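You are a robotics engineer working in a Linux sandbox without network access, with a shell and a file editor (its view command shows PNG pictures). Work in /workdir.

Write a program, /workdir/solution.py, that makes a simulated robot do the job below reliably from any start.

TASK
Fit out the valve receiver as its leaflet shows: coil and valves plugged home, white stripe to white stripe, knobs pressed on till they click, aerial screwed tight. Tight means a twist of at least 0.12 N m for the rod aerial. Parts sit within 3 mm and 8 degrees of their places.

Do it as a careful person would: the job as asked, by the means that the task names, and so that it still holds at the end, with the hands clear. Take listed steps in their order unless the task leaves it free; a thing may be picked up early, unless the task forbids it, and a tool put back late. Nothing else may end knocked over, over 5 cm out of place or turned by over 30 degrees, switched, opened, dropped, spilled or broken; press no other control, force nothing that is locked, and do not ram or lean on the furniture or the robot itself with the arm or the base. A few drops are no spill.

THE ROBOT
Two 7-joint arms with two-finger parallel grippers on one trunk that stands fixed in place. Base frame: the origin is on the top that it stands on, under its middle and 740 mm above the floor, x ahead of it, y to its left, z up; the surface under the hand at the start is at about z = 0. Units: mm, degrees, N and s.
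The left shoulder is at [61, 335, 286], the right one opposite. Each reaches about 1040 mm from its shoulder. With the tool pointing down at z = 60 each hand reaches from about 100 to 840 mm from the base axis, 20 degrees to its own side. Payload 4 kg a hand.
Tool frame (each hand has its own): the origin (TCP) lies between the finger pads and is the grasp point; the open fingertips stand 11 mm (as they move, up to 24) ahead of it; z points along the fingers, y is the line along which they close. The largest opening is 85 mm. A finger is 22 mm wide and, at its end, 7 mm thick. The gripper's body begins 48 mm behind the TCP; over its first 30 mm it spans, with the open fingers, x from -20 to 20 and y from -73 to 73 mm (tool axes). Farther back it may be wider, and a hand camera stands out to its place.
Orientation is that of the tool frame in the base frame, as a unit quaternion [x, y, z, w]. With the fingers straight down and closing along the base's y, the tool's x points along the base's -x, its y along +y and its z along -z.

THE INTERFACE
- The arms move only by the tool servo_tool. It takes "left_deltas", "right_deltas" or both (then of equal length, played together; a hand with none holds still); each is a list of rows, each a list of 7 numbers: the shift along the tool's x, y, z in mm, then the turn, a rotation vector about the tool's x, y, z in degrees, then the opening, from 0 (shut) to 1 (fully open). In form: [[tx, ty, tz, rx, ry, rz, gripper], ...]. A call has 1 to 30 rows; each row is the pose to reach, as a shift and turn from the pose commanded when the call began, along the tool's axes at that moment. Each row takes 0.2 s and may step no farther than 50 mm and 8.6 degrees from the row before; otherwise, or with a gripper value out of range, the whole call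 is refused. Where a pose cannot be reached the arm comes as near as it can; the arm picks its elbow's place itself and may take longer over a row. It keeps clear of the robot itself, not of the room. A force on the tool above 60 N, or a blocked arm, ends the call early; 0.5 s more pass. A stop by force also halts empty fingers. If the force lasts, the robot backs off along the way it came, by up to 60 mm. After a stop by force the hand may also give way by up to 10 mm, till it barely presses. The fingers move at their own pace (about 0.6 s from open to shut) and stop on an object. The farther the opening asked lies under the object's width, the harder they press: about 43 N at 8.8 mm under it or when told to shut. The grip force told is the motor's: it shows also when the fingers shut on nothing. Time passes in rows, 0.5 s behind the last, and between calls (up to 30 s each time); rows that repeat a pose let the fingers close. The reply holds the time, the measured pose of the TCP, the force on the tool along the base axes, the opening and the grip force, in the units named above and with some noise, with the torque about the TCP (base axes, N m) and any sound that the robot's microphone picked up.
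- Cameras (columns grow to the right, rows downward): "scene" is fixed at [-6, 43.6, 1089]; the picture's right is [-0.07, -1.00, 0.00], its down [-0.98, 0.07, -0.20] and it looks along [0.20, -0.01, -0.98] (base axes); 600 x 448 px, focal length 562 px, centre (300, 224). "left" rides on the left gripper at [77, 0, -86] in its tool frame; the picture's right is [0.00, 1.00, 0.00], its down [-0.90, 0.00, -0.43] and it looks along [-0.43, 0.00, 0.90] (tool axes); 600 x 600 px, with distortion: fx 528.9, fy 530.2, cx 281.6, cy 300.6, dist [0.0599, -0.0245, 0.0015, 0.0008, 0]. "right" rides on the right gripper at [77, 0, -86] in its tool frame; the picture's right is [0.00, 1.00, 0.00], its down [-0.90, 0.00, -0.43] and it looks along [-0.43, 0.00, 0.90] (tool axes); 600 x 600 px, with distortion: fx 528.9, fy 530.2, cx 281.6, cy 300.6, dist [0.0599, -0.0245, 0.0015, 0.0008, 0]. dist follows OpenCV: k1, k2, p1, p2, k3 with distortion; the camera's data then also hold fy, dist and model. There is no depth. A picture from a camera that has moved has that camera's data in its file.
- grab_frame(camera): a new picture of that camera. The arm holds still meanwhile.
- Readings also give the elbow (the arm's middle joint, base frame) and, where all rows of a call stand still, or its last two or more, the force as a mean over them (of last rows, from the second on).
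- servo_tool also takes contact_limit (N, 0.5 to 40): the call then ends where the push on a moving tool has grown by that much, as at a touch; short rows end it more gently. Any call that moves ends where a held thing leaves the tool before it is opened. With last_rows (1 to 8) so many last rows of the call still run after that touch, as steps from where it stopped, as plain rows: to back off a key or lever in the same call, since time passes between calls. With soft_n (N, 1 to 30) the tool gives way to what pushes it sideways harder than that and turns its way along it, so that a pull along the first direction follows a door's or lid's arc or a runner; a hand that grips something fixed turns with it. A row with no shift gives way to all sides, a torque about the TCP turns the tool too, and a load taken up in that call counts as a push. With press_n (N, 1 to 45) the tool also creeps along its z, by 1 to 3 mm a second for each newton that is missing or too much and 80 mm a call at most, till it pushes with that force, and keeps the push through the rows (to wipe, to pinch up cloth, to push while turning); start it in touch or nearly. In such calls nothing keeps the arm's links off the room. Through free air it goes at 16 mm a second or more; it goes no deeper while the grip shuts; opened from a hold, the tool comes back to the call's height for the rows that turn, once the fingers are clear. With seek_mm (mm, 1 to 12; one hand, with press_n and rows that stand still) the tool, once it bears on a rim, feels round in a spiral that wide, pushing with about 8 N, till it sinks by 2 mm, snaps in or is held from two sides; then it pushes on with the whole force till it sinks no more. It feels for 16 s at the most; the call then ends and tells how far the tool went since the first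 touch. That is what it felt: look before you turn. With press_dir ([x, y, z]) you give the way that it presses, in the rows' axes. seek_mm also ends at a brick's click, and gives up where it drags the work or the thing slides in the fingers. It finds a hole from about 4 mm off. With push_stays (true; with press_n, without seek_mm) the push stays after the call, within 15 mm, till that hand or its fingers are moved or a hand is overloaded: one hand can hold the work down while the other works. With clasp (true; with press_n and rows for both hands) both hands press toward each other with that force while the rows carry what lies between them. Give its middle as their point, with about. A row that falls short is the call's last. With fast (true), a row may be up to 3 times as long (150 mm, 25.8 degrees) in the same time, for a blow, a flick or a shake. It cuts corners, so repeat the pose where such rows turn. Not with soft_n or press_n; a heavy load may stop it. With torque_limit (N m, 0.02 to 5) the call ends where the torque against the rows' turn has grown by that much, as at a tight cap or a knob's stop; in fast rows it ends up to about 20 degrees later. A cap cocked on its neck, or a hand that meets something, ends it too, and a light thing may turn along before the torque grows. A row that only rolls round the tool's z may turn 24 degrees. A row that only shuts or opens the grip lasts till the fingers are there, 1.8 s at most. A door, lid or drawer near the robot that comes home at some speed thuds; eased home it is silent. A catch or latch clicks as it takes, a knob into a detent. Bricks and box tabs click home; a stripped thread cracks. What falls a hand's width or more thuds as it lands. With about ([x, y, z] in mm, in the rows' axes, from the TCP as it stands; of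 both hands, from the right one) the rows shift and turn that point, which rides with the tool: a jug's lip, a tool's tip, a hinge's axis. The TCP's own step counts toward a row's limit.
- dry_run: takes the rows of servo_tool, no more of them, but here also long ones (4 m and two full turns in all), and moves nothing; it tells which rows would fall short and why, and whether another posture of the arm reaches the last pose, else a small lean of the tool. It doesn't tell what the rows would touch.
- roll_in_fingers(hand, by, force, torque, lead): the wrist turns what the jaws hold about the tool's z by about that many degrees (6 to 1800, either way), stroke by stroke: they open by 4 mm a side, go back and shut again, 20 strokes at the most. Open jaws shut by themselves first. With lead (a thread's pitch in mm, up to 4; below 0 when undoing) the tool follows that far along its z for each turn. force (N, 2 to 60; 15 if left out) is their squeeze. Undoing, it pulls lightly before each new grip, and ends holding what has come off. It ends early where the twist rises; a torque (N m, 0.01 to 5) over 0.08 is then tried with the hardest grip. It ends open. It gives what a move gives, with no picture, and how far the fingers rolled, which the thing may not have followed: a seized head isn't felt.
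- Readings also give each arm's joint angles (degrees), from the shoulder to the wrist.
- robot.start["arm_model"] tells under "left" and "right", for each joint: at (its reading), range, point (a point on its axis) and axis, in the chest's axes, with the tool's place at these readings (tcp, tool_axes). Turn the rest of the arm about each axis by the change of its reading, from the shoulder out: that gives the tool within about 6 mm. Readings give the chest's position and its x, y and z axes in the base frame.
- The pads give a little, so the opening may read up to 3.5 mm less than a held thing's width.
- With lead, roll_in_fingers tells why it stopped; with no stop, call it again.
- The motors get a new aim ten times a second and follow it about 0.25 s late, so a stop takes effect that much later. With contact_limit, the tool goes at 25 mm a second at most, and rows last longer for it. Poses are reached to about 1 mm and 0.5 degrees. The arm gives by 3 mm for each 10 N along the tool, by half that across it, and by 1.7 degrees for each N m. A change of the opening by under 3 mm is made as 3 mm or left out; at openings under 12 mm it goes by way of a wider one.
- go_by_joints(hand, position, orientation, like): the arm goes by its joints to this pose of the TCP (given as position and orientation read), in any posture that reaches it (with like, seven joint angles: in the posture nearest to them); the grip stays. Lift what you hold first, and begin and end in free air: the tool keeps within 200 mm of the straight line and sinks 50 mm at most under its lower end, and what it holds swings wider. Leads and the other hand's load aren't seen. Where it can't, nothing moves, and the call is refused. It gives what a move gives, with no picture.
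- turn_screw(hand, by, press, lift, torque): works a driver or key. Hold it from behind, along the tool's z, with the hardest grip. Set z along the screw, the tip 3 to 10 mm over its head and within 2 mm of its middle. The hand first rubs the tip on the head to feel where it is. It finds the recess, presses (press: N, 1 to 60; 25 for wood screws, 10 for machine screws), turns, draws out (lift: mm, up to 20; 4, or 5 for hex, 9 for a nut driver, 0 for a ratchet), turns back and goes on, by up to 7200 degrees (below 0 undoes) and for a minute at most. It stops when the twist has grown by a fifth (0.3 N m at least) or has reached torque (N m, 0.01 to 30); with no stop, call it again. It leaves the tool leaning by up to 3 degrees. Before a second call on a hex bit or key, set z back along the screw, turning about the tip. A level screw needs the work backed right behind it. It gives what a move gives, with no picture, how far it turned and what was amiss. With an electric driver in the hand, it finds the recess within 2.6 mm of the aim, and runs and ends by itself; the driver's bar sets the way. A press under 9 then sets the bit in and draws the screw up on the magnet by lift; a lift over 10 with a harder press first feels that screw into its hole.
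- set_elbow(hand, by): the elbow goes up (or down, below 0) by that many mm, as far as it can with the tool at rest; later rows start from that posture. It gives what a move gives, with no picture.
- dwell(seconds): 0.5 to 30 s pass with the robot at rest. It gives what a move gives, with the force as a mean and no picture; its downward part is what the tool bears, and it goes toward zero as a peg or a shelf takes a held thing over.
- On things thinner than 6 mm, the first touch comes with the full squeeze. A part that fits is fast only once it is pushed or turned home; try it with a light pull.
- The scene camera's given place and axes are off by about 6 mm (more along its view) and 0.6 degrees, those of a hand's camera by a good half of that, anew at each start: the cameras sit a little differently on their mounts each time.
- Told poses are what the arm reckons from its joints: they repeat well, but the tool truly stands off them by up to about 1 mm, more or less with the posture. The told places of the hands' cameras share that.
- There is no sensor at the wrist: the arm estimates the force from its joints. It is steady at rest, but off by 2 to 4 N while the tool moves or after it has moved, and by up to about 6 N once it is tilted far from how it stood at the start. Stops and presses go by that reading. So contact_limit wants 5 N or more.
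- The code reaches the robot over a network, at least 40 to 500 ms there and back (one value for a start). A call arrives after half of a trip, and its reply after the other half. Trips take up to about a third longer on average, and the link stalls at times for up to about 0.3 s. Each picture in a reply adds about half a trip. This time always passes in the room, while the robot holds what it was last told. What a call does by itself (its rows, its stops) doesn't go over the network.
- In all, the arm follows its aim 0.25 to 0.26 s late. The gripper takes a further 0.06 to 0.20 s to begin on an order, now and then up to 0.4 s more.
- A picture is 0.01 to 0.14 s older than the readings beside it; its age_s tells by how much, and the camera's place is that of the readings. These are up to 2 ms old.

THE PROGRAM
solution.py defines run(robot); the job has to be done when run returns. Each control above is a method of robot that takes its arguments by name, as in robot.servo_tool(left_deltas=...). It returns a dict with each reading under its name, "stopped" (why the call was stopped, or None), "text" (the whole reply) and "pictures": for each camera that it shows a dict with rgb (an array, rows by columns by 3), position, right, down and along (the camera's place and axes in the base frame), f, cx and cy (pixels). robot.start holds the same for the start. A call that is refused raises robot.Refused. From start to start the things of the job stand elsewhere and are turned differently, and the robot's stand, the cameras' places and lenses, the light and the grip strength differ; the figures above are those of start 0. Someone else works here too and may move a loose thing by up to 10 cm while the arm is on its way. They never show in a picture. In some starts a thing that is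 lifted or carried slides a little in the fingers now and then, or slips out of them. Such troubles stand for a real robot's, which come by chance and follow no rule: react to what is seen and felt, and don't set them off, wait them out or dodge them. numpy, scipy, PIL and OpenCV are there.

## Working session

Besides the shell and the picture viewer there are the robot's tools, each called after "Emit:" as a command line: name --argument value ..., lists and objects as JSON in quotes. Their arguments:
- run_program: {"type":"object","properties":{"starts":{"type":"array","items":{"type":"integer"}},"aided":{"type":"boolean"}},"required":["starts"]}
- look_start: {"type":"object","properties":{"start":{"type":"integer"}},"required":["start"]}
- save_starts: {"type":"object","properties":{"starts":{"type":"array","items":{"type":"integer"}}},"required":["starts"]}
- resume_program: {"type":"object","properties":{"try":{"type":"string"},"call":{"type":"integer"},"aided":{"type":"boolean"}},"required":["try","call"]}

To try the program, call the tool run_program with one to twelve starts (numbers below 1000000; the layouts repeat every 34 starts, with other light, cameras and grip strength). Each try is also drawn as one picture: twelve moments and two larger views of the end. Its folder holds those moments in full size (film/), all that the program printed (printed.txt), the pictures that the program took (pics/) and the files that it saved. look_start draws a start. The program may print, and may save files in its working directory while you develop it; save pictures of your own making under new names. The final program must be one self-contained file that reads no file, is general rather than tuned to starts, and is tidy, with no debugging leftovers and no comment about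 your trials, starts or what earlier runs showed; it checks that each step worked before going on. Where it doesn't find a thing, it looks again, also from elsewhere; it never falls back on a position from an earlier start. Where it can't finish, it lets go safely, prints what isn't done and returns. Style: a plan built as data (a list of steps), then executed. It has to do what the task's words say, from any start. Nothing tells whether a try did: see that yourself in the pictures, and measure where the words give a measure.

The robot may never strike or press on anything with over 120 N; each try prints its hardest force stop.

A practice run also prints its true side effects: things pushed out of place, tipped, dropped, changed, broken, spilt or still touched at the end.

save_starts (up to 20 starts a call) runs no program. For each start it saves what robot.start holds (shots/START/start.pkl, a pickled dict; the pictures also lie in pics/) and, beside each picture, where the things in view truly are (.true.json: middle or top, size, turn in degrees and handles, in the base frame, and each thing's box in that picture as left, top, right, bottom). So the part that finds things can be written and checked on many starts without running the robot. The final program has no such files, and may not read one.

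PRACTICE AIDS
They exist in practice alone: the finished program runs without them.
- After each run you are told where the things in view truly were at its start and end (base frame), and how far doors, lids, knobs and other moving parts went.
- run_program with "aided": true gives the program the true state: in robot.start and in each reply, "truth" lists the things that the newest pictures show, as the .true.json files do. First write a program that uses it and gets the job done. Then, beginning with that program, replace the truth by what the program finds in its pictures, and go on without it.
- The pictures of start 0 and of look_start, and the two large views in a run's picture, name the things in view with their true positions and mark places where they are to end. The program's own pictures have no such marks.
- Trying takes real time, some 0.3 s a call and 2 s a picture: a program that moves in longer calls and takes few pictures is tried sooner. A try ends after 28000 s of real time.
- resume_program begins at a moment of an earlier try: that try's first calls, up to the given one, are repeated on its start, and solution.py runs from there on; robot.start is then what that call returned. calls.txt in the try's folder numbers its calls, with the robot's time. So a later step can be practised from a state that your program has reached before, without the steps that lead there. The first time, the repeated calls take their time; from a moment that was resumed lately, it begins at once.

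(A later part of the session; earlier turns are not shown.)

```bash
cd /workdir && cat dev/s1_core.py dev/s2_shapes.py dev/s3_things.py
```

```text
import collections
import contextlib
import copy
import dataclasses
import functools
import itertools
import math
from dataclasses import dataclass

import cv2
import numpy as np
from scipy.spatial.transform import Rotation


# ---------------------------------------------------------------------------------------------
# Poses (4 x 4 matrices, mm and degrees)
# ---------------------------------------------------------------------------------------------

UP = np.array([0.0, 0.0, 1.0])


def unit(v):
    v = np.asarray(v, float)
    return v / np.maximum(np.linalg.norm(v, axis=-1, keepdims=True), 1e-9)


def pose(place=(0, 0, 0), rotation=np.eye(3)):
    result = np.eye(4)
    result[:3, :3], result[:3, 3] = rotation, place
    return result


def frame(place, z, x):
    """The pose at a place with the given z axis, its x axis as near to x as can be."""
    z = unit(z)
    x = unit(np.asarray(x, float) - z * np.dot(x, z))
    return pose(place, np.column_stack([x, np.cross(z, x), z]))


def shift(x=0.0, y=0.0, z=0.0):
    return pose((x, y, z))


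def turn(x=0.0, y=0.0, z=0.0):
    return pose(rotation=cv2.Rodrigues(np.radians([float(x), float(y), float(z)]))[0])


def nudge(six):
    return shift(*six[:3]) @ turn(*six[3:6])


def inverse(t):
    return pose(-t[:3, :3].T @ t[:3, 3], t[:3, :3].T)


def apply(t, points):
    return np.asarray(points, float) @ t[:3, :3].T + t[:3, 3]


def rotation_vector(t):
    return np.degrees(cv2.Rodrigues(np.ascontiguousarray(t[:3, :3]))[0].ravel())


def apart(a, b):
    """Distance and angle between two poses."""
    step = inverse(a) @ b
    return np.linalg.norm(step[:3, 3]), np.linalg.norm(rotation_vector(step))


def angle_between(a, b):
    return math.degrees(math.acos(np.clip(np.dot(unit(a), unit(b)), -1, 1)))


def heading(degrees):
    return np.array([math.cos(math.radians(degrees)), math.sin(math.radians(degrees)), 0.0])


def wrap(degrees):
    return (degrees + 180.0) % 360.0 - 180.0


def pointing_down(place, yaw=0.0):
    return frame(place, -UP, heading(yaw))


def between(a, b, share):
    """The pose at a share of the straight way from a to b."""
    step = inverse(a) @ b
    return a @ nudge(share * np.r_[step[:3, 3], rotation_vector(step)])


# ---------------------------------------------------------------------------------------------
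# Solids: what may be touched, and what hides other things from a camera
# ---------------------------------------------------------------------------------------------

SIGNS = np.array(list(itertools.product((-1.0, 1.0), repeat=3)))


class Solid:
    """A box with rounded edges; a rod is such a box with no thickness of its own."""

    def __init__(self, place, half, radius=0.0):
        self.pose, self.half, self.radius = place, np.asarray(half, float), radius

    def moved(self, t):
        return Solid(t @ self.pose, self.half, self.radius)

    def distance(self, points):
        beyond = np.abs((points - self.pose[:3, 3]) @ self.pose[:3, :3]) - self.half
        return np.linalg.norm(np.maximum(beyond, 0), axis=-1) + np.minimum(beyond.max(-1), 0) - self.radius

    def hides(self, points):
        """Which of the points lie behind the box, seen from the origin."""
        eye, ways = inverse(self.pose)[:3, 3], points @ self.pose[:3, :3] + 1e-9
        enter, leave = ((side * np.sign(ways) * (self.half + self.radius) - eye) / ways for side in (-1, 1))
        return np.maximum(enter.max(-1), 0) < np.minimum(leave.min(-1), 1)

    def grid(self, gap):
        """Points on the faces of the box, before its edges are rounded."""
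        steps = [np.linspace(-h, h, math.ceil(2 * h / gap) + 1) for h in self.half]
        points = np.array(list(itertools.product(*steps)))
        return apply(self.pose, points[(np.abs(points) >= self.half - 1e-6).any(1)])


def box(low, high, radius=0.0):
    low, high = np.asarray(low, float), np.asarray(high, float)
    return Solid(pose((low + high) / 2), np.maximum(np.abs(high - low) / 2 - radius, 0), radius)


def rod(a, b, radius, wide=0.0):
    """A rod from a to b; with wide, a slab that reaches so much farther along x."""
    a, b = np.asarray(a, float), np.asarray(b, float)
    across = (1, 0, 0) if abs(unit(b - a)[0]) < 0.9 else (0, 1, 0)
    return Solid(frame((a + b) / 2, b - a, across), (wide, 0, np.linalg.norm(b - a) / 2), radius)


def moved(solids, t):
    return [solid.moved(t) for solid in solids]


def balls(solids):
    """Rows of x, y, z and radius that stand in for the solids when these move."""
    grids = [solid.grid(max(solid.radius, 7.0)) for solid in solids]
    return np.vstack([np.c_[grid, np.full(len(grid), solid.radius)] for grid, solid in zip(grids, solids)])


def placed(rows, poses):
    """The balls at one pose, or at each of a stack of poses."""
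    poses = np.asarray(poses)
    points = rows[:, :3] @ np.swapaxes(poses[..., :3, :3], -1, -2) + poses[..., None, :3, 3]
    return np.concatenate([points, np.broadcast_to(rows[:, 3:], (*points.shape[:-1], 1))], -1)


def clearance(rows, solids, enough=60.0):
    """The least gap between a set of balls (or each of a stack of sets) and the solids."""
    points = rows[..., :3].reshape(-1, 3)
    low, high = points.min(0), points.max(0)
    reach = np.linalg.norm(high - low) / 2 + rows[..., 3].max() + enough
    gap = np.full(rows.shape[:-2], enough)
    for solid in solids:
        if solid.distance((low + high) / 2) < reach:
            gap = np.minimum(gap, (solid.distance(rows[..., :3]) - rows[..., 3]).min(-1))
    return gap


# ---------------------------------------------------------------------------------------------
# The robot's shape and kinematics
# ---------------------------------------------------------------------------------------------

FULL_OPENING = 85.0
WRIST = 310.0
CAMERA = frame((77, 0, -86), (-0.43, 0, 0.903), (0, 1, 0))
MAST = [rod((0, 0, 0), (0, 0, 30), 50), box((-115, -28, 78), (75, 28, 104), 4), rod((0, 0, 100), (-260, 0, 1000), 17)]


def fingertip(opening):
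    """How far the fingertips stand ahead of the TCP."""
    return math.sqrt(57.0 ** 2 - (opening / 2 - 6.3) ** 2) - 33.0


def finger_solids(opening):
    tip, gap, solids = fingertip(opening), opening / 2, []
    for side in (-1, 1):
        knee = (0, side * (gap + 25), tip - 53)
        solids += [box((-11, side * gap, tip - 38), (11, side * (gap + 7.5), tip), 1),
                   box((-8, side * (gap + 7), tip - 38), (8, side * (gap + 13), tip - 7), 3),
                   rod((0, side * (gap + 7), tip - 38), knee, 7, wide=6),
                   rod(knee, (0, side * (56 + gap / 5), -77), 8, wide=6)]
    return solids


PALM = [box((-20, -42, -90), (20, 42, -48), 16), rod((0, 0, -122), (0, 0, -150), 41),
        box((-21, -21, -26), (21, 21, 2), 12).moved(CAMERA), box((-55, -25, -124), (-20, 25, -84), 14),
        box((30, -48, -172), (82, 48, -136), 16)]


@functools.lru_cache(maxsize=None)
def hand_balls(opening):
    return balls(finger_solids(opening) + PALM)


class Arm:
    """Forward and inverse kinematics of one arm, from the model that the robot tells."""

    def __init__(self, model, chest):
        self.at, self.limits = np.array(model["at"]), np.array(model["range"])
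        self.points, self.axes = np.array(model["point"]) + chest, unit(model["axis"])
        self.tool = frame(np.array(model["tcp"]) + chest, model["tool_axes"][2], model["tool_axes"][0])
        self.shoulder = np.r_[self.points[0, :2], self.points[1, 2]]

    def forward(self, joints):
        """The tool's pose, and a point on each joint's axis with that axis."""
        rotation, offset, points, axes = np.eye(3), np.zeros(3), [], []
        for point, axis, angle in zip(self.points, self.axes, np.radians(joints - self.at)):
            points.append(rotation @ point + offset)
            axes.append(rotation @ axis)
            rotation = rotation @ cv2.Rodrigues(axis * angle)[0]
            offset = points[-1] - rotation @ point
        return pose(offset, rotation) @ self.tool, np.array(points), np.array(axes)

    def follow(self, goal, joints):
        """The joint angles for the goal that lie next to the given ones, the elbow's swivel kept."""
        joints, free = np.array(joints, float), [0, 1, 3, 4, 5, 6]
        for _ in range(30):
            tool, points, axes = self.forward(joints)
            error = np.r_[(goal - tool)[:3, 3] / 300, np.radians(rotation_vector(goal @ inverse(tool)))]
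            if np.abs(error).max() < 2e-4:
                return joints
            jacobian = np.hstack([np.cross(axes, tool[:3, 3] - points) / 300, axes]).T[:, free]
            step = jacobian.T @ np.linalg.solve(jacobian @ jacobian.T + 1e-4 * np.eye(6), error)
            joints[free] += np.degrees(step * min(1.0, 0.5 / np.abs(step).max()))
        return None

    def allows(self, joints, spare=2.0):
        return joints is not None and bool(((joints > self.limits[:, 0] + spare)
                                            & (joints < self.limits[:, 1] - spare)).all())

    def outward(self, place):
        """The heading from the shoulder to a place."""
        return math.degrees(math.atan2(place[1] - self.shoulder[1], place[0] - self.shoulder[0]))

    def reaches(self, goals):
        """Whether the wrist would be neither too near to the shoulder nor too far from it."""
        span = np.linalg.norm(goals[..., :3, 3] - WRIST * goals[..., :3, 2] - self.shoulder, axis=-1)
        return (span > 255) & (span < 710)

    def posture(self, goal, swivel=0.0):
        """Joint angles for the goal with the elbow up, or None."""
        if not self.reaches(goal):
            return None
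        joints = np.array([self.outward(apply(goal, (0, 0, -WRIST))) * self.axes[0, 2], 15, swivel, 105, 0, 55, 0])
        joints[6] = rotation_vector(inverse(self.forward(joints)[0]) @ goal)[2] * np.sign(self.axes[6] @ self.tool[:3, 2])
        joints = self.follow(goal, joints)
        if joints is None:
            return None
        if abs(wrap(joints[4])) > 110:
            joints[4:] = joints[4] + 180, -joints[5], joints[6] + 180
        return wrap(joints) if self.allows(wrap(joints)) else None

    def base(self):
        """The column and the shoulder, with the berth that the robot's own guard gives them."""
        return [rod(self.shoulder * (1, 1, 0), self.shoulder, 60), rod(self.shoulder - UP, self.shoulder + UP, 72)]

    def links(self, joints, berth=0.0):
        tool, points, _ = self.forward(joints)
        return [rod(self.shoulder, points[3], 50 + berth), rod(points[3], points[5], 46 + berth),
                rod(points[5], apply(tool, (0, 0, -150)), 40 + berth)]


# ---------------------------------------------------------------------------------------------
# The things of the job
# ---------------------------------------------------------------------------------------------

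# Middle and spread of log(red / green), log(green / blue) and log(brightness / surroundings).
COLOURS = {
    "green": ((-0.62, 0.38, -0.4), (0.28, 0.28, 0.8)),
    "red": ((0.90, 0.10, 0.0), (0.30, 0.18, 0.9)),
    "gold": ((0.28, 1.05, -0.1), (0.14, 0.33, 0.9)),
    "orange": ((0.60, 0.66, 0.0), (0.17, 0.27, 0.7)),
    "cream": ((0.07, 0.19, 0.6), (0.09, 0.11, 0.30)),
    "silver": ((0.03, 0.07, 0.3), (0.10, 0.11, 0.50)),
    "glass": ((0.01, 0.11, -0.4), (0.11, 0.14, 0.45)),
    "black": ((0.03, 0.03, -0.9), (0.13, 0.15, 0.45)),
    "brown": ((0.40, 0.21, -0.42), (0.17, 0.13, 0.45)),
    "panel": ((0.04, 0.00, -0.3), (0.11, 0.11, 0.45)),
    "tan": ((0.30, 0.33, 0.6), (0.11, 0.14, 0.50)),
    "wood": ((0.17, 0.35, 0.4), (0.09, 0.11, 0.35)),
    "beige": ((0.09, 0.18, 0.0), (0.09, 0.12, 0.50)),
    "paper": ((0.03, 0.04, 0.5), (0.09, 0.10, 0.45)),
}


def rectangle(x, y, half_x, half_y):
    return np.array([x, y]) + np.array([(-1, -1), (1, -1), (1, 1), (-1, 1)]) * (half_x, half_y)


def circle(x, y, radius, corners=24):
    return np.array([x, y]) + radius * np.array([heading(360 * k / corners)[:2] for k in range(corners)])


def dotted(a, b, gap):
    """Points along a straight edge, and the edge's direction at each."""
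    a, b = np.asarray(a, float), np.asarray(b, float)
    count = max(1, round(np.linalg.norm(b - a) / gap))
    return a + (np.arange(count)[:, None] + 0.5) / count * (b - a), np.tile(unit(b - a), (count, 1))


def joined(pieces):
    return tuple(np.vstack(column) for column in zip(*pieces))


class Drawing:
    """A thing known by level outlines (corners, height, gap between samples) and by its colours from above."""

    middle, bands = 0.0, ()

    def __init__(self, outlines, patches):
        self.patches = patches
        self.lines = joined(dotted((*a, z), (*b, z), gap) for corners, z, gap in outlines
                            for a, b in zip(corners, np.roll(corners, -1, 0)))

    def edges(self, eye):
        return self.lines


# The board's frame lies on the table under its middle, x away from the robot.
BOARD_TOP, RACK_TOP = 9.0, 25.0
RACKS = [rectangle(0, y, 110, 24) for y in (-245, 245)]
RACK_HOLES = [(75, 245), (0, 245), (-75, 245), (75, -245), (-5, -245)]
AERIAL_PEG = (-80, -245)
BOARD = Drawing(
    [(rectangle(0, 0, 170, 380), BOARD_TOP, 6)] + [(rack, RACK_TOP, 3) for rack in RACKS]
    + [(circle(*hole, 11, 16), RACK_TOP, 3) for hole in RACK_HOLES],
    [("wood", 1.0, RACKS, []),
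     ("beige", 1.0, [rectangle(0, 0, 170, 380)], [rectangle(0, 0, 140, 350)]),
     ("beige", -1.0, [rectangle(0, 0, 200, 410)], [rectangle(0, 0, 170, 380)])])
TABLE = [box((-300, -1500, -100), (1200, 1500, 0))]
BOARD_SOLIDS = [box((-170, -380, 0), (170, 380, BOARD_TOP))] + [
    box((*rack[0], 0), (*rack[2], RACK_TOP)) for rack in RACKS]
WALLS = [box((-900, 580, -100), (900, 900, 1500)), box((385, -1500, -100), (700, 900, 1500))]

# The leaflet's frame lies on the table in the middle of its lower edge; it leans back along x.
LEAFLET_PATCHES = [("paper", 1.0, [rectangle(5, 0, 5, 210)], []),
                   ("paper", -1.0, [rectangle(-8, 0, 5, 210)], []),
                   ("paper", -0.5, [rectangle(5, side * 232, 5, 16) for side in (-1, 1)], [])]
LEAFLET_SOLIDS = [box((0, -214, 0), (8, 214, 335)).moved(shift(-2) @ turn(y=35))]

# The cabinet's frame lies level with the tops of the sockets, x along their row and y to the back.
CABINET_TOP, PANEL = 88.0, -14.5
SOCKETS = [(x, 33.0) for x in (-124.0, -62.0, 0.0, 62.0, 124.0)]
PINS = [(-6, -6, 2.0), (6, -6, 2.0), (-6, 6, 1.55), (6, 6, 1.55)]
SHAFTS, STUD = [(-100.0, -37.0), (30.0, -37.0)], (124.0, -41.0)
CABINET = Drawing(
    [(rectangle(*socket, 18, 18), 0, 2) for socket in SOCKETS]
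    + [(rectangle(x, y - 14, 2, 4), 0, 1) for x, y in SOCKETS]
    + [(circle(x + dx, y + dy, r + 0.2, 12), 0, 1) for x, y in SOCKETS for dx, dy, r in PINS]
    + [(rectangle(radius, 0, 2, 0.5) @ turn(z=angle)[:2, :2].T + shaft, PANEL, 3)
       for shaft, radius in zip(SHAFTS, (18.5, 27.5)) for angle in range(-45, 226, 15)]
    + [(circle(*STUD, 11), -9, 1.5), (rectangle(0, -1, 158.6, 69), -16, 4)],
    [("panel", 1.0, [rectangle(0, 0, 156, 66)], [rectangle(*socket, 22, 22) for socket in SOCKETS]),
     ("panel", -1.0, [rectangle(0, 0, 190, 100)], [rectangle(0, 0, 164, 74)]),
     ("panel", -0.5, [rectangle(*socket, 16, 16) for socket in SOCKETS] + [circle(*STUD, 10)], []),
     ("tan", 0.5, [rectangle(*socket, 16, 16) for socket in SOCKETS], [])])
CABINET_SOLIDS = ([box((-166, -77, -90), (166, 76, PANEL), 1)]
                  + [box((x - 18, y - 18, PANEL), (x + 18, y + 18, 0)) for x, y in SOCKETS]
                  + [rod((*post, PANEL), (*post, -3), 4) for post in SHAFTS + [STUD]])


@dataclass(frozen=True, eq=False)
class Part:
    """A part to be fitted: a solid of revolution about z, its foot at 0 and its white stripe towards -y."""

    name: str
    kind: str
    profile: tuple  # height, radius and whether the corner there shows as a line
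    bands: tuple  # from, to and colour
    seat: tuple  # where its foot ends up, in the cabinet's frame
    crown: float  # how far down the fingertips reach when it is held from above
    waist: float  # the height at which it is held from the side and leaves its crown free
    keyed: bool = False

    @property
    def length(self):
        return self.profile[-1][0]

    @property
    def middle(self):
        return self.length / 2

    def turned_over(self, place):
        return place @ shift(z=self.length) @ turn(x=180)

    def radius(self, heights):
        heights_known, radii, _ = np.array(self.profile, float).T
        return np.interp(heights, heights_known + 1e-6 * np.arange(len(radii)), radii, left=0, right=0)

    def width(self, low, high):
        return 2 * self.radius(np.linspace(low, high, 40)).max()

    def solids(self):
        cuts = np.linspace(0, self.length, math.ceil(self.length / 26) + 1)
        solids = [box((-9, -9, -12), (9, 9, 4), 4)] if self.kind == "valve" else []
        for low, high in zip(cuts, cuts[1:]):
            radius = self.width(low + 0.1, high - 0.1) / 2
            solids.append(box((-radius, -radius, low - 2 * (low > 0)), (radius, radius, high), min(radius, 10)))
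        return solids

    def balls(self):
        """Points on the part's surface."""
        heights = np.linspace(0.01, self.length - 0.01, 12)
        rings = [np.c_[circle(0, 0, self.radius(z), 12), np.full(12, z), np.zeros(12)] for z in heights]
        return np.vstack(rings + ([[(x, y, -10, r) for x, y, r in PINS]] if self.kind == "valve" else []))

    def patches(self, upright):
        """Its colours from above, as it stands on its foot or lies along x."""
        def shape(low, high, grown):
            if upright:
                return circle(0, 0, self.width(low, high) / 2 + grown)
            heights = np.linspace(low + 0.1, high - 0.1, 16)
            side = np.c_[np.linspace(low - grown, high + grown, 16) - self.middle, self.radius(heights) + grown]
            return np.vstack([side, side[::-1] * (1, -1)])

        bands = self.bands[-1:] if upright else self.bands[:2]
        return ([(colour, 1 / len(bands), [shape(low, high, -2)], []) for low, high, colour in bands]
                + [(bands[0][2], -0.5, [shape(*bands[0][:2], 12)], [shape(*bands[0][:2], 4)]),
                   ("edge", 1.0, [shape(0, self.length, 0)], [])])

    def edges(self, eye):
        """Points and directions of the outline and the creases that show from the eye."""
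        heights, radii, creased = np.array(self.profile, float).T
        far, towards = math.hypot(*eye[:2]), math.degrees(math.atan2(eye[1], eye[0]))
        outwards, upwards = (unit(np.c_[np.diff(heights), np.diff(radii)]) * (1, -1)).T
        pieces = []
        for k, (z, r) in enumerate(zip(heights[:-1], radii[:-1])):
            grazing = (r - upwards[k] * (eye[2] - z) / outwards[k]) / far if outwards[k] > 0.2 else 2
            if abs(grazing) < 1:
                for side in (-1, 1):
                    out = heading(towards + side * math.degrees(math.acos(grazing)))
                    pieces.append(dotted(r * out + z * UP, radii[k + 1] * out + heights[k + 1] * UP, 2))
            if k and r > 0:
                out = np.c_[circle(0, 0, 1, round(3 * r)), np.zeros(round(3 * r))]
                below, above = (outwards[j] * (out @ eye - r) + upwards[j] * (eye[2] - z) > 0 for j in (k - 1, k))
                out = out[below | above if creased[k] else below != above]
                pieces.append((r * out + z * UP, np.cross(UP, out)))
        if self.keyed:
            for (x, y, r), side in itertools.product(PINS, (-1, 1)):
                at = (x, y, 0) + side * r * unit(np.cross(UP, eye - (x, y, 0)))
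                pieces.append(dotted(at - 8 * UP, at - UP, 1.5))
            if -eye[1] > 0.45 * far + 15:
                pieces += [dotted((x, -15, 4), (x, -15, 21), 1) for x in (-2, 2)]
        points, directions = joined(pieces)
        rays = points[:, None] + unit(eye - points)[:, None] * np.geomspace(1.5, 70, 12)[:, None]
        free = (np.hypot(rays[..., 0], rays[..., 1]) >= self.radius(rays[..., 2]) - 0.25).all(1)
        return points[free], directions[free]


def valve(name, socket, body, bands, crown):
    foot = ((0, 0, 0), (0, 13.8, 1), (0.8, 14.5, 0), (23.5, 14.5, 1))
    return Part(name, "valve", foot + body, bands, (*SOCKETS[socket], 0), crown, 11)


def knob(name, shaft, radius, top, colour):
    profile = ((0, 0, 0), (0, radius, 1), (16, radius, 1), (20, top, 1), (20, 0, 0))
    return Part(name, "knob", profile, ((0, 20, colour),), (*SHAFTS[shaft], -12), 3, 10)


TUBE = ((27, 15, 0), (70, 15, 0), (80, 10, 0), (84, 0, 0))
COIL = valve("green coil", 0, ((23.5, 15.2, 0), (28, 15.2, 1), (28.1, 16, 0), (61.4, 16, 0), (61.5, 15.2, 1),
                               (69, 15.2, 0), (69, 18, 1), (73, 18, 1), (73, 0, 0)),
             ((0, 28, "brown"), (28, 61.5, "green"), (61.5, 73, "brown")), 27)
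RED = valve("red valve", 1, TUBE, ((0, 24, "black"), (24, 80, "red")), 36)
GOLD = valve("gold valve", 2, TUBE, ((0, 24, "black"), (24, 80, "gold")), 36)
SILVER = valve("silver valve", 3, ((38, 17.5, 0), (54, 18, 0), (64, 15.5, 0), (74, 11, 0), (88, 11, 0), (92, 8, 0),
                                   (94, 0, 0)), ((0, 24, "black"), (24, 90, "silver")), 31)
CLEAR = valve("clear valve", 4, ((72, 21, 0), (94, 15, 0), (102, 0, 0)), ((0, 24, "brown"), (24, 96, "glass")), 58)
CREAM_KNOB = knob("cream knob", 0, 14, 12, "cream")
ORANGE_KNOB = knob("orange knob", 1, 23, 19, "orange")
AERIAL = Part("rod aerial", "aerial",
              ((0, 0, 0), (0, 11.7, 0), (16, 11.7, 1), (22, 2.7, 1), (116, 2.7, 0), (119, 4.9, 0), (122, 4.9, 0),
               (125, 1.5, 0), (125, 0, 0)), ((0, 21, "gold"),), (*STUD, -9), 76, 45)
PARTS = [COIL, RED, GOLD, SILVER, CLEAR, CREAM_KNOB, ORANGE_KNOB, AERIAL]
```

```bash
cd /workdir && cat dev/s4_vision.py dev/s5_scene.py
```

```text
# ---------------------------------------------------------------------------------------------
# Vision
# ---------------------------------------------------------------------------------------------

ALL_ROUND = unit([way for way in itertools.product((-1, 0, 1), repeat=3) if any(way)])


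class View:
    """A picture with its camera's pose, and with the depth of whatever is known to block the sight."""

    def __init__(self, camera, picture, mount):
        self.camera, self.rgb = camera, picture["rgb"].astype(np.float32)
        self.pose = frame(picture["position"], picture["along"], picture["right"]) @ mount
        self.focal = np.array([picture["f"], picture.get("fy", picture["f"])])
        self.centre = np.array([picture["cx"], picture["cy"]])
        self.distortion = picture.get("dist", np.zeros(5))
        self.blocked, self.walls = np.full(self.rgb.shape[:2], np.inf, np.float32), []
        self.tones = self.tones_of(self.rgb)

    @staticmethod
    def tones_of(rgb):
        red, green, blue = np.log(cv2.GaussianBlur(rgb, (0, 0), 0.8) + 8).transpose(2, 0, 1)
        light = (red + green + blue) / 3
        small = cv2.resize(light, None, fx=0.125, fy=0.125, interpolation=cv2.INTER_AREA)
        around = cv2.medianBlur((small * 45).astype(np.uint8), 23).astype(np.float32) / 45
        return np.dstack([red - green, green - blue, light - cv2.resize(around, light.shape[::-1])])

    def at(self, place):
        view = copy.copy(self)
        view.pose = place
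        return view

    def behind(self, solids, walls=()):
        """The same view, with small solids and large walls hiding what lies behind them."""
        view = copy.copy(self)
        view.blocked, view.walls = self.blocked.copy(), self.walls + moved(walls, inverse(self.pose))
        for solid in moved(solids, inverse(self.pose)):
            points = (solid.grid(80.0)[:, None] + (solid.radius + 1) * ALL_ROUND).reshape(-1, 3)
            points = points[points[:, 2] > 15]
            if len(points) > 2:
                hull = cv2.convexHull(self.pixels(points).astype(np.int32))
                covered = cv2.fillConvexPoly(np.zeros(view.blocked.shape, np.uint8), hull, 1) > 0
                view.blocked[covered] = np.minimum(view.blocked[covered], points[:, 2].min())
        return view

    def pixels(self, local):
        k1, k2, p1, p2, k3 = self.distortion
        flat = local[..., :2] / np.maximum(local[..., 2:], 1.0)
        x, y = np.clip(flat[..., 0], -1, 1), np.clip(flat[..., 1], -1, 1)
        r2 = x * x + y * y
        bend = np.stack([2 * p1 * x * y + p2 * (r2 + 2 * x * x), 2 * p2 * x * y + p1 * (r2 + 2 * y * y)], -1)
        return (flat * (1 + r2 * (k1 + r2 * (k2 + r2 * k3)))[..., None] + bend) * self.focal + self.centre

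    def sees(self, points):
        """The pixels of the points, and which of them are in sight."""
        local = apply(inverse(self.pose), points)
        pixels = self.pixels(local)
        inner = np.clip(pixels, 3, np.array(self.rgb.shape[1::-1]) - 4)
        column, row = np.moveaxis(inner.astype(int), -1, 0)
        seen = (inner == pixels).all(-1) & (local[..., 2] > 15) & (local[..., 2] < self.blocked[row, column])
        for wall in self.walls:
            seen &= ~wall.hides(local)
        return pixels, seen


def sample(image, pixels):
    grid = pixels.reshape(len(pixels), -1, 2).astype(np.float32)
    values = cv2.remap(image, grid, None, cv2.INTER_LINEAR, borderMode=cv2.BORDER_REPLICATE)
    return values.reshape(*pixels.shape[:-1], 3)


def resemblance(tones, colour):
    middle, spread = np.array(COLOURS[colour], np.float32)
    return np.exp(-0.5 * (((tones - middle) / spread) ** 2).sum(-1))


def edge_field(layers):
    """The squared slope of a picture as complex numbers, which tell an edge's direction but not its sense."""
    down, right = np.gradient(np.atleast_3d(layers), axis=(0, 1))
    return ((down + 1j * right) ** 2).sum(-1)


def search(patches, views, height, yaws, cell, count):
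    """The level poses at which a pattern of patches best matches the views, laid flat at a height."""
    y, x = np.meshgrid(np.arange(-760, 680, cell), np.arange(-80, 760, cell))
    maps, looks = dict.fromkeys((colour for colour, *_ in patches), 0), 0
    for view in views:
        pixels, seen = view.sees(np.dstack([x, y, np.full(x.shape, height)]))
        tones, looks = sample(view.tones, pixels), looks + seen
        for colour in maps:
            if colour == "edge":
                edges = edge_field(tones)
                maps[colour] = maps[colour] + seen * edges / (np.abs(edges) + 0.004)
            else:
                maps[colour] = maps[colour] + seen * resemblance(tones, colour)
    maps = {colour: (values / np.maximum(looks, 1)).astype(np.complex64) for colour, values in maps.items()}
    half = math.ceil(max(np.linalg.norm(np.vstack(inner), axis=1).max() for _, _, inner, _ in patches) / cell) + 2
    best, best_yaw = np.full(x.shape, -9, np.float32), np.zeros(x.shape)
    for yaw in yaws:
        kernels = dict.fromkeys(maps, 0)
        for colour, weight, inner, without in patches:
            mask = np.zeros((2 * half + 1,) * 2, np.uint8)
            for corners, value in [(corners, 255) for corners in inner] + [(corners, 0) for corners in without]:
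                cells = (corners @ turn(z=yaw)[:2, :2].T / cell + half)[:, ::-1]
                cv2.fillPoly(mask, [np.round(cells * 16).astype(np.int32)], value, cv2.LINE_AA, 4)
            kernel = edge_field(cv2.GaussianBlur(mask / 255, (0, 0), 0.7)) if colour == "edge" else mask / 255
            kernels[colour] = kernels[colour] + weight * kernel / np.abs(kernel).sum()
        score = sum(cv2.filter2D(side(maps[colour]), -1, side(kernel), borderType=cv2.BORDER_CONSTANT)
                    for colour, kernel in kernels.items() for side in (np.real, np.imag) if side(kernel).any())
        best_yaw[score > best], best = yaw, np.maximum(score, best)
    found = []
    while len(found) < count and best.max() > 0.15:
        peak = np.unravel_index(best.argmax(), best.shape)
        found.append(shift(x[peak], y[peak], height) @ turn(z=best_yaw[peak]))
        best[np.hypot(x - x[peak], y - y[peak]) < 16] = -9
    return found


def edges_near(view, pixels, normals, reach):
    """Along each normal: where the picture has edges, and how clear they are."""
    steps = np.arange(-reach - 2.0, reach + 3)
    beside = np.array([-1.5, 0, 1.5])[:, None] * (normals[:, ::-1] * (1, -1))[:, None, None]
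    line = sample(view.rgb, pixels[:, None, None] + steps[:, None, None] * normals[:, None, None] + beside).mean(2)
    slope = np.linalg.norm(line[:, 2:] - line[:, :-2], axis=2)
    before, here, after = slope[:, :-2], slope[:, 1:-1], slope[:, 2:]
    peak = (here >= before) & (here > after)
    places = steps[2:-2] + peak * 0.5 * (before - after) / np.minimum(before - 2 * here + after, -1e-6)
    contrast = (here / (line[:, 2:-2].mean(2) + 40)) ** 2
    return places, peak * contrast / (contrast + 0.12 ** 2)


@dataclass
class Fit:
    pose: np.ndarray
    support: float  # the share of the outline in sight that lies on edges of the pictures
    views: list  # the views, their cameras corrected
    mounts: dict  # the correction of each camera


def best_of(fits):
    return max(fits, key=lambda found: found.support, default=Fit(None, 0.0, [], {}))


def fit(shape, start, views, slack, loose=(0.0, 0.0), blurs=(3.0, 1.5, 0.7, 0.35)):
    """Move a shape till its outline lies on the edges in the views.

    slack tells how far it may shift and turn about its own axes, loose how far the cameras may.
    """
    cameras = sorted({view.camera for view in views}) if loose[0] else []
    spread = np.r_[slack, np.tile(np.repeat(loose, 3), len(cameras))] + 1e-4
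    change, hits = np.zeros(len(spread)), np.zeros(1)

    def shape_pose(x):
        return start @ shift(z=shape.middle) @ nudge(x) @ shift(z=-shape.middle)

    def mount(camera, x):
        return nudge(x[6 + 6 * cameras.index(camera):]) if cameras else np.eye(4)

    def pixels_of(view, points, x):
        return view.pixels(apply(inverse(view.pose @ mount(view.camera, x)) @ shape_pose(x), points))

    for blur in blurs:
        groups = []
        for view in views:
            local = view.at(inverse(shape_pose(change)) @ view.pose @ mount(view.camera, change))
            points, directions = shape.edges(local.pose[:3, 3])
            pixels, seen = local.sees(points)
            if seen.sum() < 12:
                continue
            points, pixels = points[seen], pixels[seen]
            normals = unit(pixels_of(view, points + 0.2 * directions[seen], change) - pixels)[:, ::-1] * (1, -1)
            width = max(0.9, blur * view.focal[0] / np.median(np.linalg.norm(points - local.pose[:3, 3], axis=1)))
            slopes = np.column_stack([((pixels_of(view, points, change + 0.05 * step) - pixels) * normals).sum(1)
                                      for step in np.eye(len(change))]) / 0.05
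            groups.append((slopes, width, *edges_near(view, pixels, normals, int(2.5 * width) + 1)))
        if not groups:
            return Fit(start, 0.0, views, {})
        origin = change.copy()
        for _ in range(15):
            matrix, pull, hits = np.diag(spread ** -2), -change / spread ** 2, []
            for slopes, width, places, clarity in groups:
                offsets = places - (slopes @ (change - origin))[:, None]
                weights = clarity * np.exp(-0.5 * (offsets / width) ** 2)
                trust = 1 / (weights.sum(1) + 0.3) / (2 * width) ** 2
                matrix += slopes.T @ (slopes * (trust * weights.sum(1))[:, None])
                pull += slopes.T @ (trust * (weights * offsets).sum(1))
                hits.append(weights.max(1))
            change = change + np.linalg.solve(matrix, pull)
        hits = np.concatenate(hits)
    return Fit(shape_pose(change), hits.sum() / (len(hits) + 15),
               [view.at(view.pose @ mount(view.camera, change)) for view in views],
               {camera: mount(camera, change) for camera in cameras})


def colour_match(part, place, views):
    """How well a part at this pose shows its colours, from 0 to 1."""
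    scores, weights = [], []
    for low, high, colour in part.bands:
        rings = [np.c_[circle(0, 0, 0.6 * part.radius(z)), np.full(24, z)] for z in np.linspace(low + 3, high - 3, 8)]
        points, values = np.vstack(rings), []
        for view in views:
            local = view.at(inverse(place) @ view.pose)
            pixels, seen = local.sees(points)
            if high == part.bands[-1][1] or abs(unit(local.pose[:3, 3])[2]) < 0.7:
                values += list(resemblance(sample(view.tones, pixels), colour)[seen])
        if len(values) > 40:
            scores.append(np.log(np.mean(values) + 1e-6))
            weights.append(min(high - low, 24))
    return math.exp(np.average(scores, weights=weights)) if scores else 0.0


def right_way_round(part, place, views):
    """The part's pose; a knob's is turned over where the views show the bore in its other face."""
    votes = 0
    for view in views if part.kind == "knob" else ():
        local = view.at(inverse(place) @ view.pose)
        over = unit(local.pose[:3, 3] - part.middle * UP)[2]
        face = np.array([np.c_[circle(0, 0, r), np.full(24, part.length * (over > 0))] for r in (1, 2.5, 4, 8, 9)])
        pixels, seen = local.sees(face)
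        if abs(over) > 0.5 and seen[:3].all():
            light = sample(view.rgb, pixels).mean(-1)
            bore = np.percentile(light[:3], 8) < 0.7 * np.median(light[3:])
            votes += 1 if bore == (over > 0) else -1
    return part.turned_over(place) if votes > 0 else place


def stripe_azimuth(place, views):
    """Where the white stripe stands on a valve's foot, in degrees about its axis, or None.

    The views show the valve spun about its axis, so gloss and shade are what they have in common.
    """
    ring, steps = circle(0, 0, 14.9, 360), np.arange(360)
    points = np.dstack([np.tile(ring[:, None], (1, 8, 1)), np.tile(np.linspace(5, 19, 8), (360, 1))])
    lights, sights = [], []
    for view in views:
        local = view.at(inverse(place) @ view.pose)
        pixels, seen = local.sees(points)
        towards = round(math.degrees(math.atan2(local.pose[1, 3], local.pose[0, 3])))
        facing = np.clip((unit(local.pose[:2, 3] - ring) * unit(ring)).sum(1) - 0.35, 0, None) * seen.mean(1)
        lights.append(np.roll(np.log(np.median(sample(view.rgb, pixels).min(2), 1) + 15), -towards))
        sights.append((towards, facing))
    total, weights = np.zeros(360), np.full(360, 0.05)
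    for light, (towards, facing) in zip(lights - np.median(lights, 0), sights):
        on, beside = ([light[(steps - towards + way * off) % 360] for way in (-1, 1)] for off in (4, 12))
        total, weights = total + facing * (np.min(on, 0) - np.max(beside, 0)), weights + facing
    score = total / weights
    best = int(score.argmax())
    off = wrap(steps - best)
    if score[best] < max(0.15, 1.5 * score[np.abs(off) > 20].max()):
        return None
    return best + off[(np.abs(off) < 8) & (score > score[best] / 2)].mean()


# ---------------------------------------------------------------------------------------------
# What is known about the table
# ---------------------------------------------------------------------------------------------

PART_SEEN, PART_PLAIN, OUTLINE_SEEN = 0.26, 0.34, 0.5
SHIFTED = 1.2  # mm, more than two sights of a thing at rest differ by


class Trouble(Exception):
    """Something did not go as planned."""


class Refusal(Trouble):
    """The robot would not make a move."""


def upright(place):
    return place[2, 2] > 0.8


def lying(place):
    return abs(place[2, 2]) <= 0.8


def parallax(place, views):
    """The widest angle between the lines of sight on a place."""
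    rays = [view.pose[:3, 3] - place for view in views if view.sees(place[None])[1][0]]
    return max((angle_between(a, b) for a, b in itertools.combinations(rays, 2)), default=0.0)


def judge(part, guess, views, level=False):
    """How convincingly the views show a part near the guess, and its pose there; level keeps height and tilt."""
    free = 0.02 if level else 1.0
    slack = (5 * free, 4, 4, 8, 6 * free, 0) if lying(guess) else (4, 4, 4 * free, 2 * free, 2 * free, 0)
    found = fit(part, guess, views, slack, blurs=(3, 1.5, 0.8))
    return found.support * colour_match(part, found.pose, views) ** 0.5, found.pose


class Scene:
    """The poses of the things, as they were last seen."""

    def __init__(self):
        self.board = self.leaflet = self.cabinet = None
        self.loose, self.seated, self.letdowns = {}, [], collections.defaultdict(list)

    def seat(self, part):
        return self.cabinet @ shift(*part.seat)

    def part_solids(self, without=None):
        places = {**self.loose, **{part: self.seat(part) for part in self.seated}}
        return [solid for part in places if part is not without for solid in moved(part.solids, places[part])]

    def obstacles(self, without=None):
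        """What stands on the table and the board."""
        return (moved(BOARD_SOLIDS[1:] + WALLS, self.board) + moved(LEAFLET_SOLIDS, self.leaflet)
                + moved(CABINET_SOLIDS, self.cabinet) + self.part_solids(without))

    def solids(self):
        if self.cabinet is None:
            return moved(TABLE, shift(z=190))
        return TABLE + moved(BOARD_SOLIDS[:1], self.board) + self.obstacles()

    def find_board(self, views):
        best = best_of(fit(BOARD, guess @ shift(z=-20), views, (8, 8, 0, 0, 0, 2), (2, 0.3), (5, 3, 1.5, 0.7))
                       for guess in search(BOARD.patches, views, 20, range(-12, 13, 2), 4, 2))
        leaflets = search(LEAFLET_PATCHES, views, 4, range(-8, 9), 3, 1)
        if best.support < OUTLINE_SEEN or not leaflets:
            return False
        self.board, self.leaflet = best.pose, shift(z=-4) @ leaflets[0]
        return True

    def fit_cabinet(self, guess, views, slack, loose, blurs):
        seated = [solid for part in self.seated for solid in moved(part.solids, guess @ shift(*part.seat))]
        return fit(CABINET, guess, [view.behind(seated) for view in views], slack, loose, blurs)

    def find_cabinet(self, views):
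        best = best_of(self.fit_cabinet(guess @ shift(x, 0, CABINET_TOP - 80) @ turn(z=flip), views,
                                        (6, 6, 2, 1, 1, 3), (2, 0.3), (4, 2, 1, 0.5))
                       for guess in search(CABINET.patches, views, 80, range(0, 360, 4), 4, 1)
                       for flip in (0, 180) for x in (-12, 0, 12))
        if best.support >= OUTLINE_SEEN:
            self.cabinet = best.pose
        return best.support >= OUTLINE_SEEN

    def confirm_cabinet(self, views):
        """Whether the cabinet still shows where it was; where it has shifted, it may have rocked as well."""
        for slack in ((3, 3, 0.7, 0.3, 0.3, 1), (3, 3, 2, 2, 2, 1)):
            found = self.fit_cabinet(self.cabinet, views, slack, (0, 0), (3, 1.5, 0.7, 0.35))
            if apart(self.cabinet, found.pose)[0] < SHIFTED:
                break
        if found.support >= OUTLINE_SEEN:
            self.cabinet = found.pose
        return found.support >= OUTLINE_SEEN

    def camera_offset(self, views):
        """How far a camera that was turned over the cabinet is off its place, from where each view alone puts that."""
        guesses = [self.cabinet @ shift(x, y) for x, y in itertools.product((0, -7, 7), repeat=2)]
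        places = np.array([best_of(self.fit_cabinet(guess, [view], (6, 6, 1, 0.5, 0.5, 2), (0, 0), (4, 2, 1))
                                   for guess in guesses).pose[:3, 3] for view in views])
        rows = np.vstack([np.c_[np.eye(3), -view.pose[:3, :3]] for view in views])
        middle, offset = np.split(np.linalg.lstsq(rows, (places - places.mean(0)).ravel(), rcond=0.01)[0], 2)
        self.cabinet = pose(places.mean(0) + middle, self.cabinet[:3, :3])
        return pose(offset)

    def clear_of_others(self, part, views):
        solids = MAST[:2] + moved(LEAFLET_SOLIDS, self.leaflet) + self.part_solids(part)
        return [view.behind(solids, moved(CABINET_SOLIDS[:1], self.cabinet)) for view in views]

    def could_rest(self, part, place):
        """Whether a part at this pose would be neither in the air nor inside something."""
        rows = placed(part.balls, place)
        bulk = MAST + moved(CABINET_SOLIDS[:1], self.cabinet) + moved(LEAFLET_SOLIDS, self.leaflet)
        ground = TABLE + moved(BOARD_SOLIDS[:1], self.board) + self.obstacles(part)
        return clearance(rows, bulk) > -10 and clearance(rows, ground) < 14

    def doubt(self, part):
        """Forget where a part is, and trust that place less from now on."""
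        self.letdowns[part].append(self.loose.pop(part))

    def guesses(self, part, views, floor):
        """Poses in which the part may rest on a surface at this height."""
        lying = search(part.patches(False), views, floor + part.width(0, part.length) / 2, range(0, 360, 10), 2.5, 4)
        band, foot = 0.9 * part.bands[-1][1], floor + (0 if part.kind == "knob" else 14)
        standing = search(part.patches(True), views, foot + band, [0], 2.5, 3)
        return ([guess @ turn(y=90) @ shift(z=-part.middle) for guess in lying]
                + [guess @ shift(z=-band) for guess in standing])

    def find(self, part, views, floors=(BOARD_TOP,), needed=-math.inf):
        """Search the views for a loose part."""
        views = self.clear_of_others(part, views)
        guesses = [guess for floor in floors for guess in self.guesses(part, views, floor)]
        if part.kind != "knob":
            guesses += [self.board @ shift(*hole, RACK_TOP) for hole in RACK_HOLES + [AERIAL_PEG]]
        if max(floors) > BOARD_TOP:
            guesses.append(self.seat(part) @ shift(z=5))
        finds = [(score - 0.1 * sum(apart(place, before)[0] < 25 for before in self.letdowns[part]), place)
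                 for score, place in (judge(part, guess, views) for guess in guesses)
                 if score >= PART_SEEN and self.could_rest(part, place)]
        score, place = max(finds, key=lambda found: found[0], default=(-math.inf, None))
        if score > needed:
            self.loose[part] = judge(part, right_way_round(part, place, views), views)[1]
        return score > needed

    def confirm(self, part, views):
        """Whether the part still shows where it was; its pose is brought up to date."""
        views = self.clear_of_others(part, views)
        score, place = judge(part, self.loose[part], views)
        if score >= PART_SEEN:
            if parallax(apply(place, part.middle * UP), views) < 8:
                place = judge(part, self.loose[part], views, level=True)[1]
            self.loose[part] = right_way_round(part, place, views)
        return score >= PART_SEEN

    def in_sight(self, part, view):
        """The share of a loose part that the view should show."""
        return self.clear_of_others(part, [view])[0].sees(apply(self.loose[part], part.balls[:, :3]))[1].mean()

    def gone_from(self, part, view):
        """Whether the view looks at the part's place and shows nothing like it."""
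        return (self.in_sight(part, view) > 0.6
                and judge(part, self.loose[part], self.clear_of_others(part, [view]))[0] < PART_SEEN / 2)

    def refresh(self, views):
        """Follow up the loose parts that are in full sight, and the cabinet."""
        outline = apply(self.cabinet, CABINET.lines[0])
        if max(view.sees(outline)[1].mean() for view in views) > 0.3 and not self.confirm_cabinet(views):
            self.find_cabinet(views)
        for part in list(self.loose):
            if max(self.in_sight(part, view) for view in views) > 0.8 and not self.confirm(part, views):
                if self.gone_from(part, views[-1]):
                    self.find(part, views, needed=PART_PLAIN)
```

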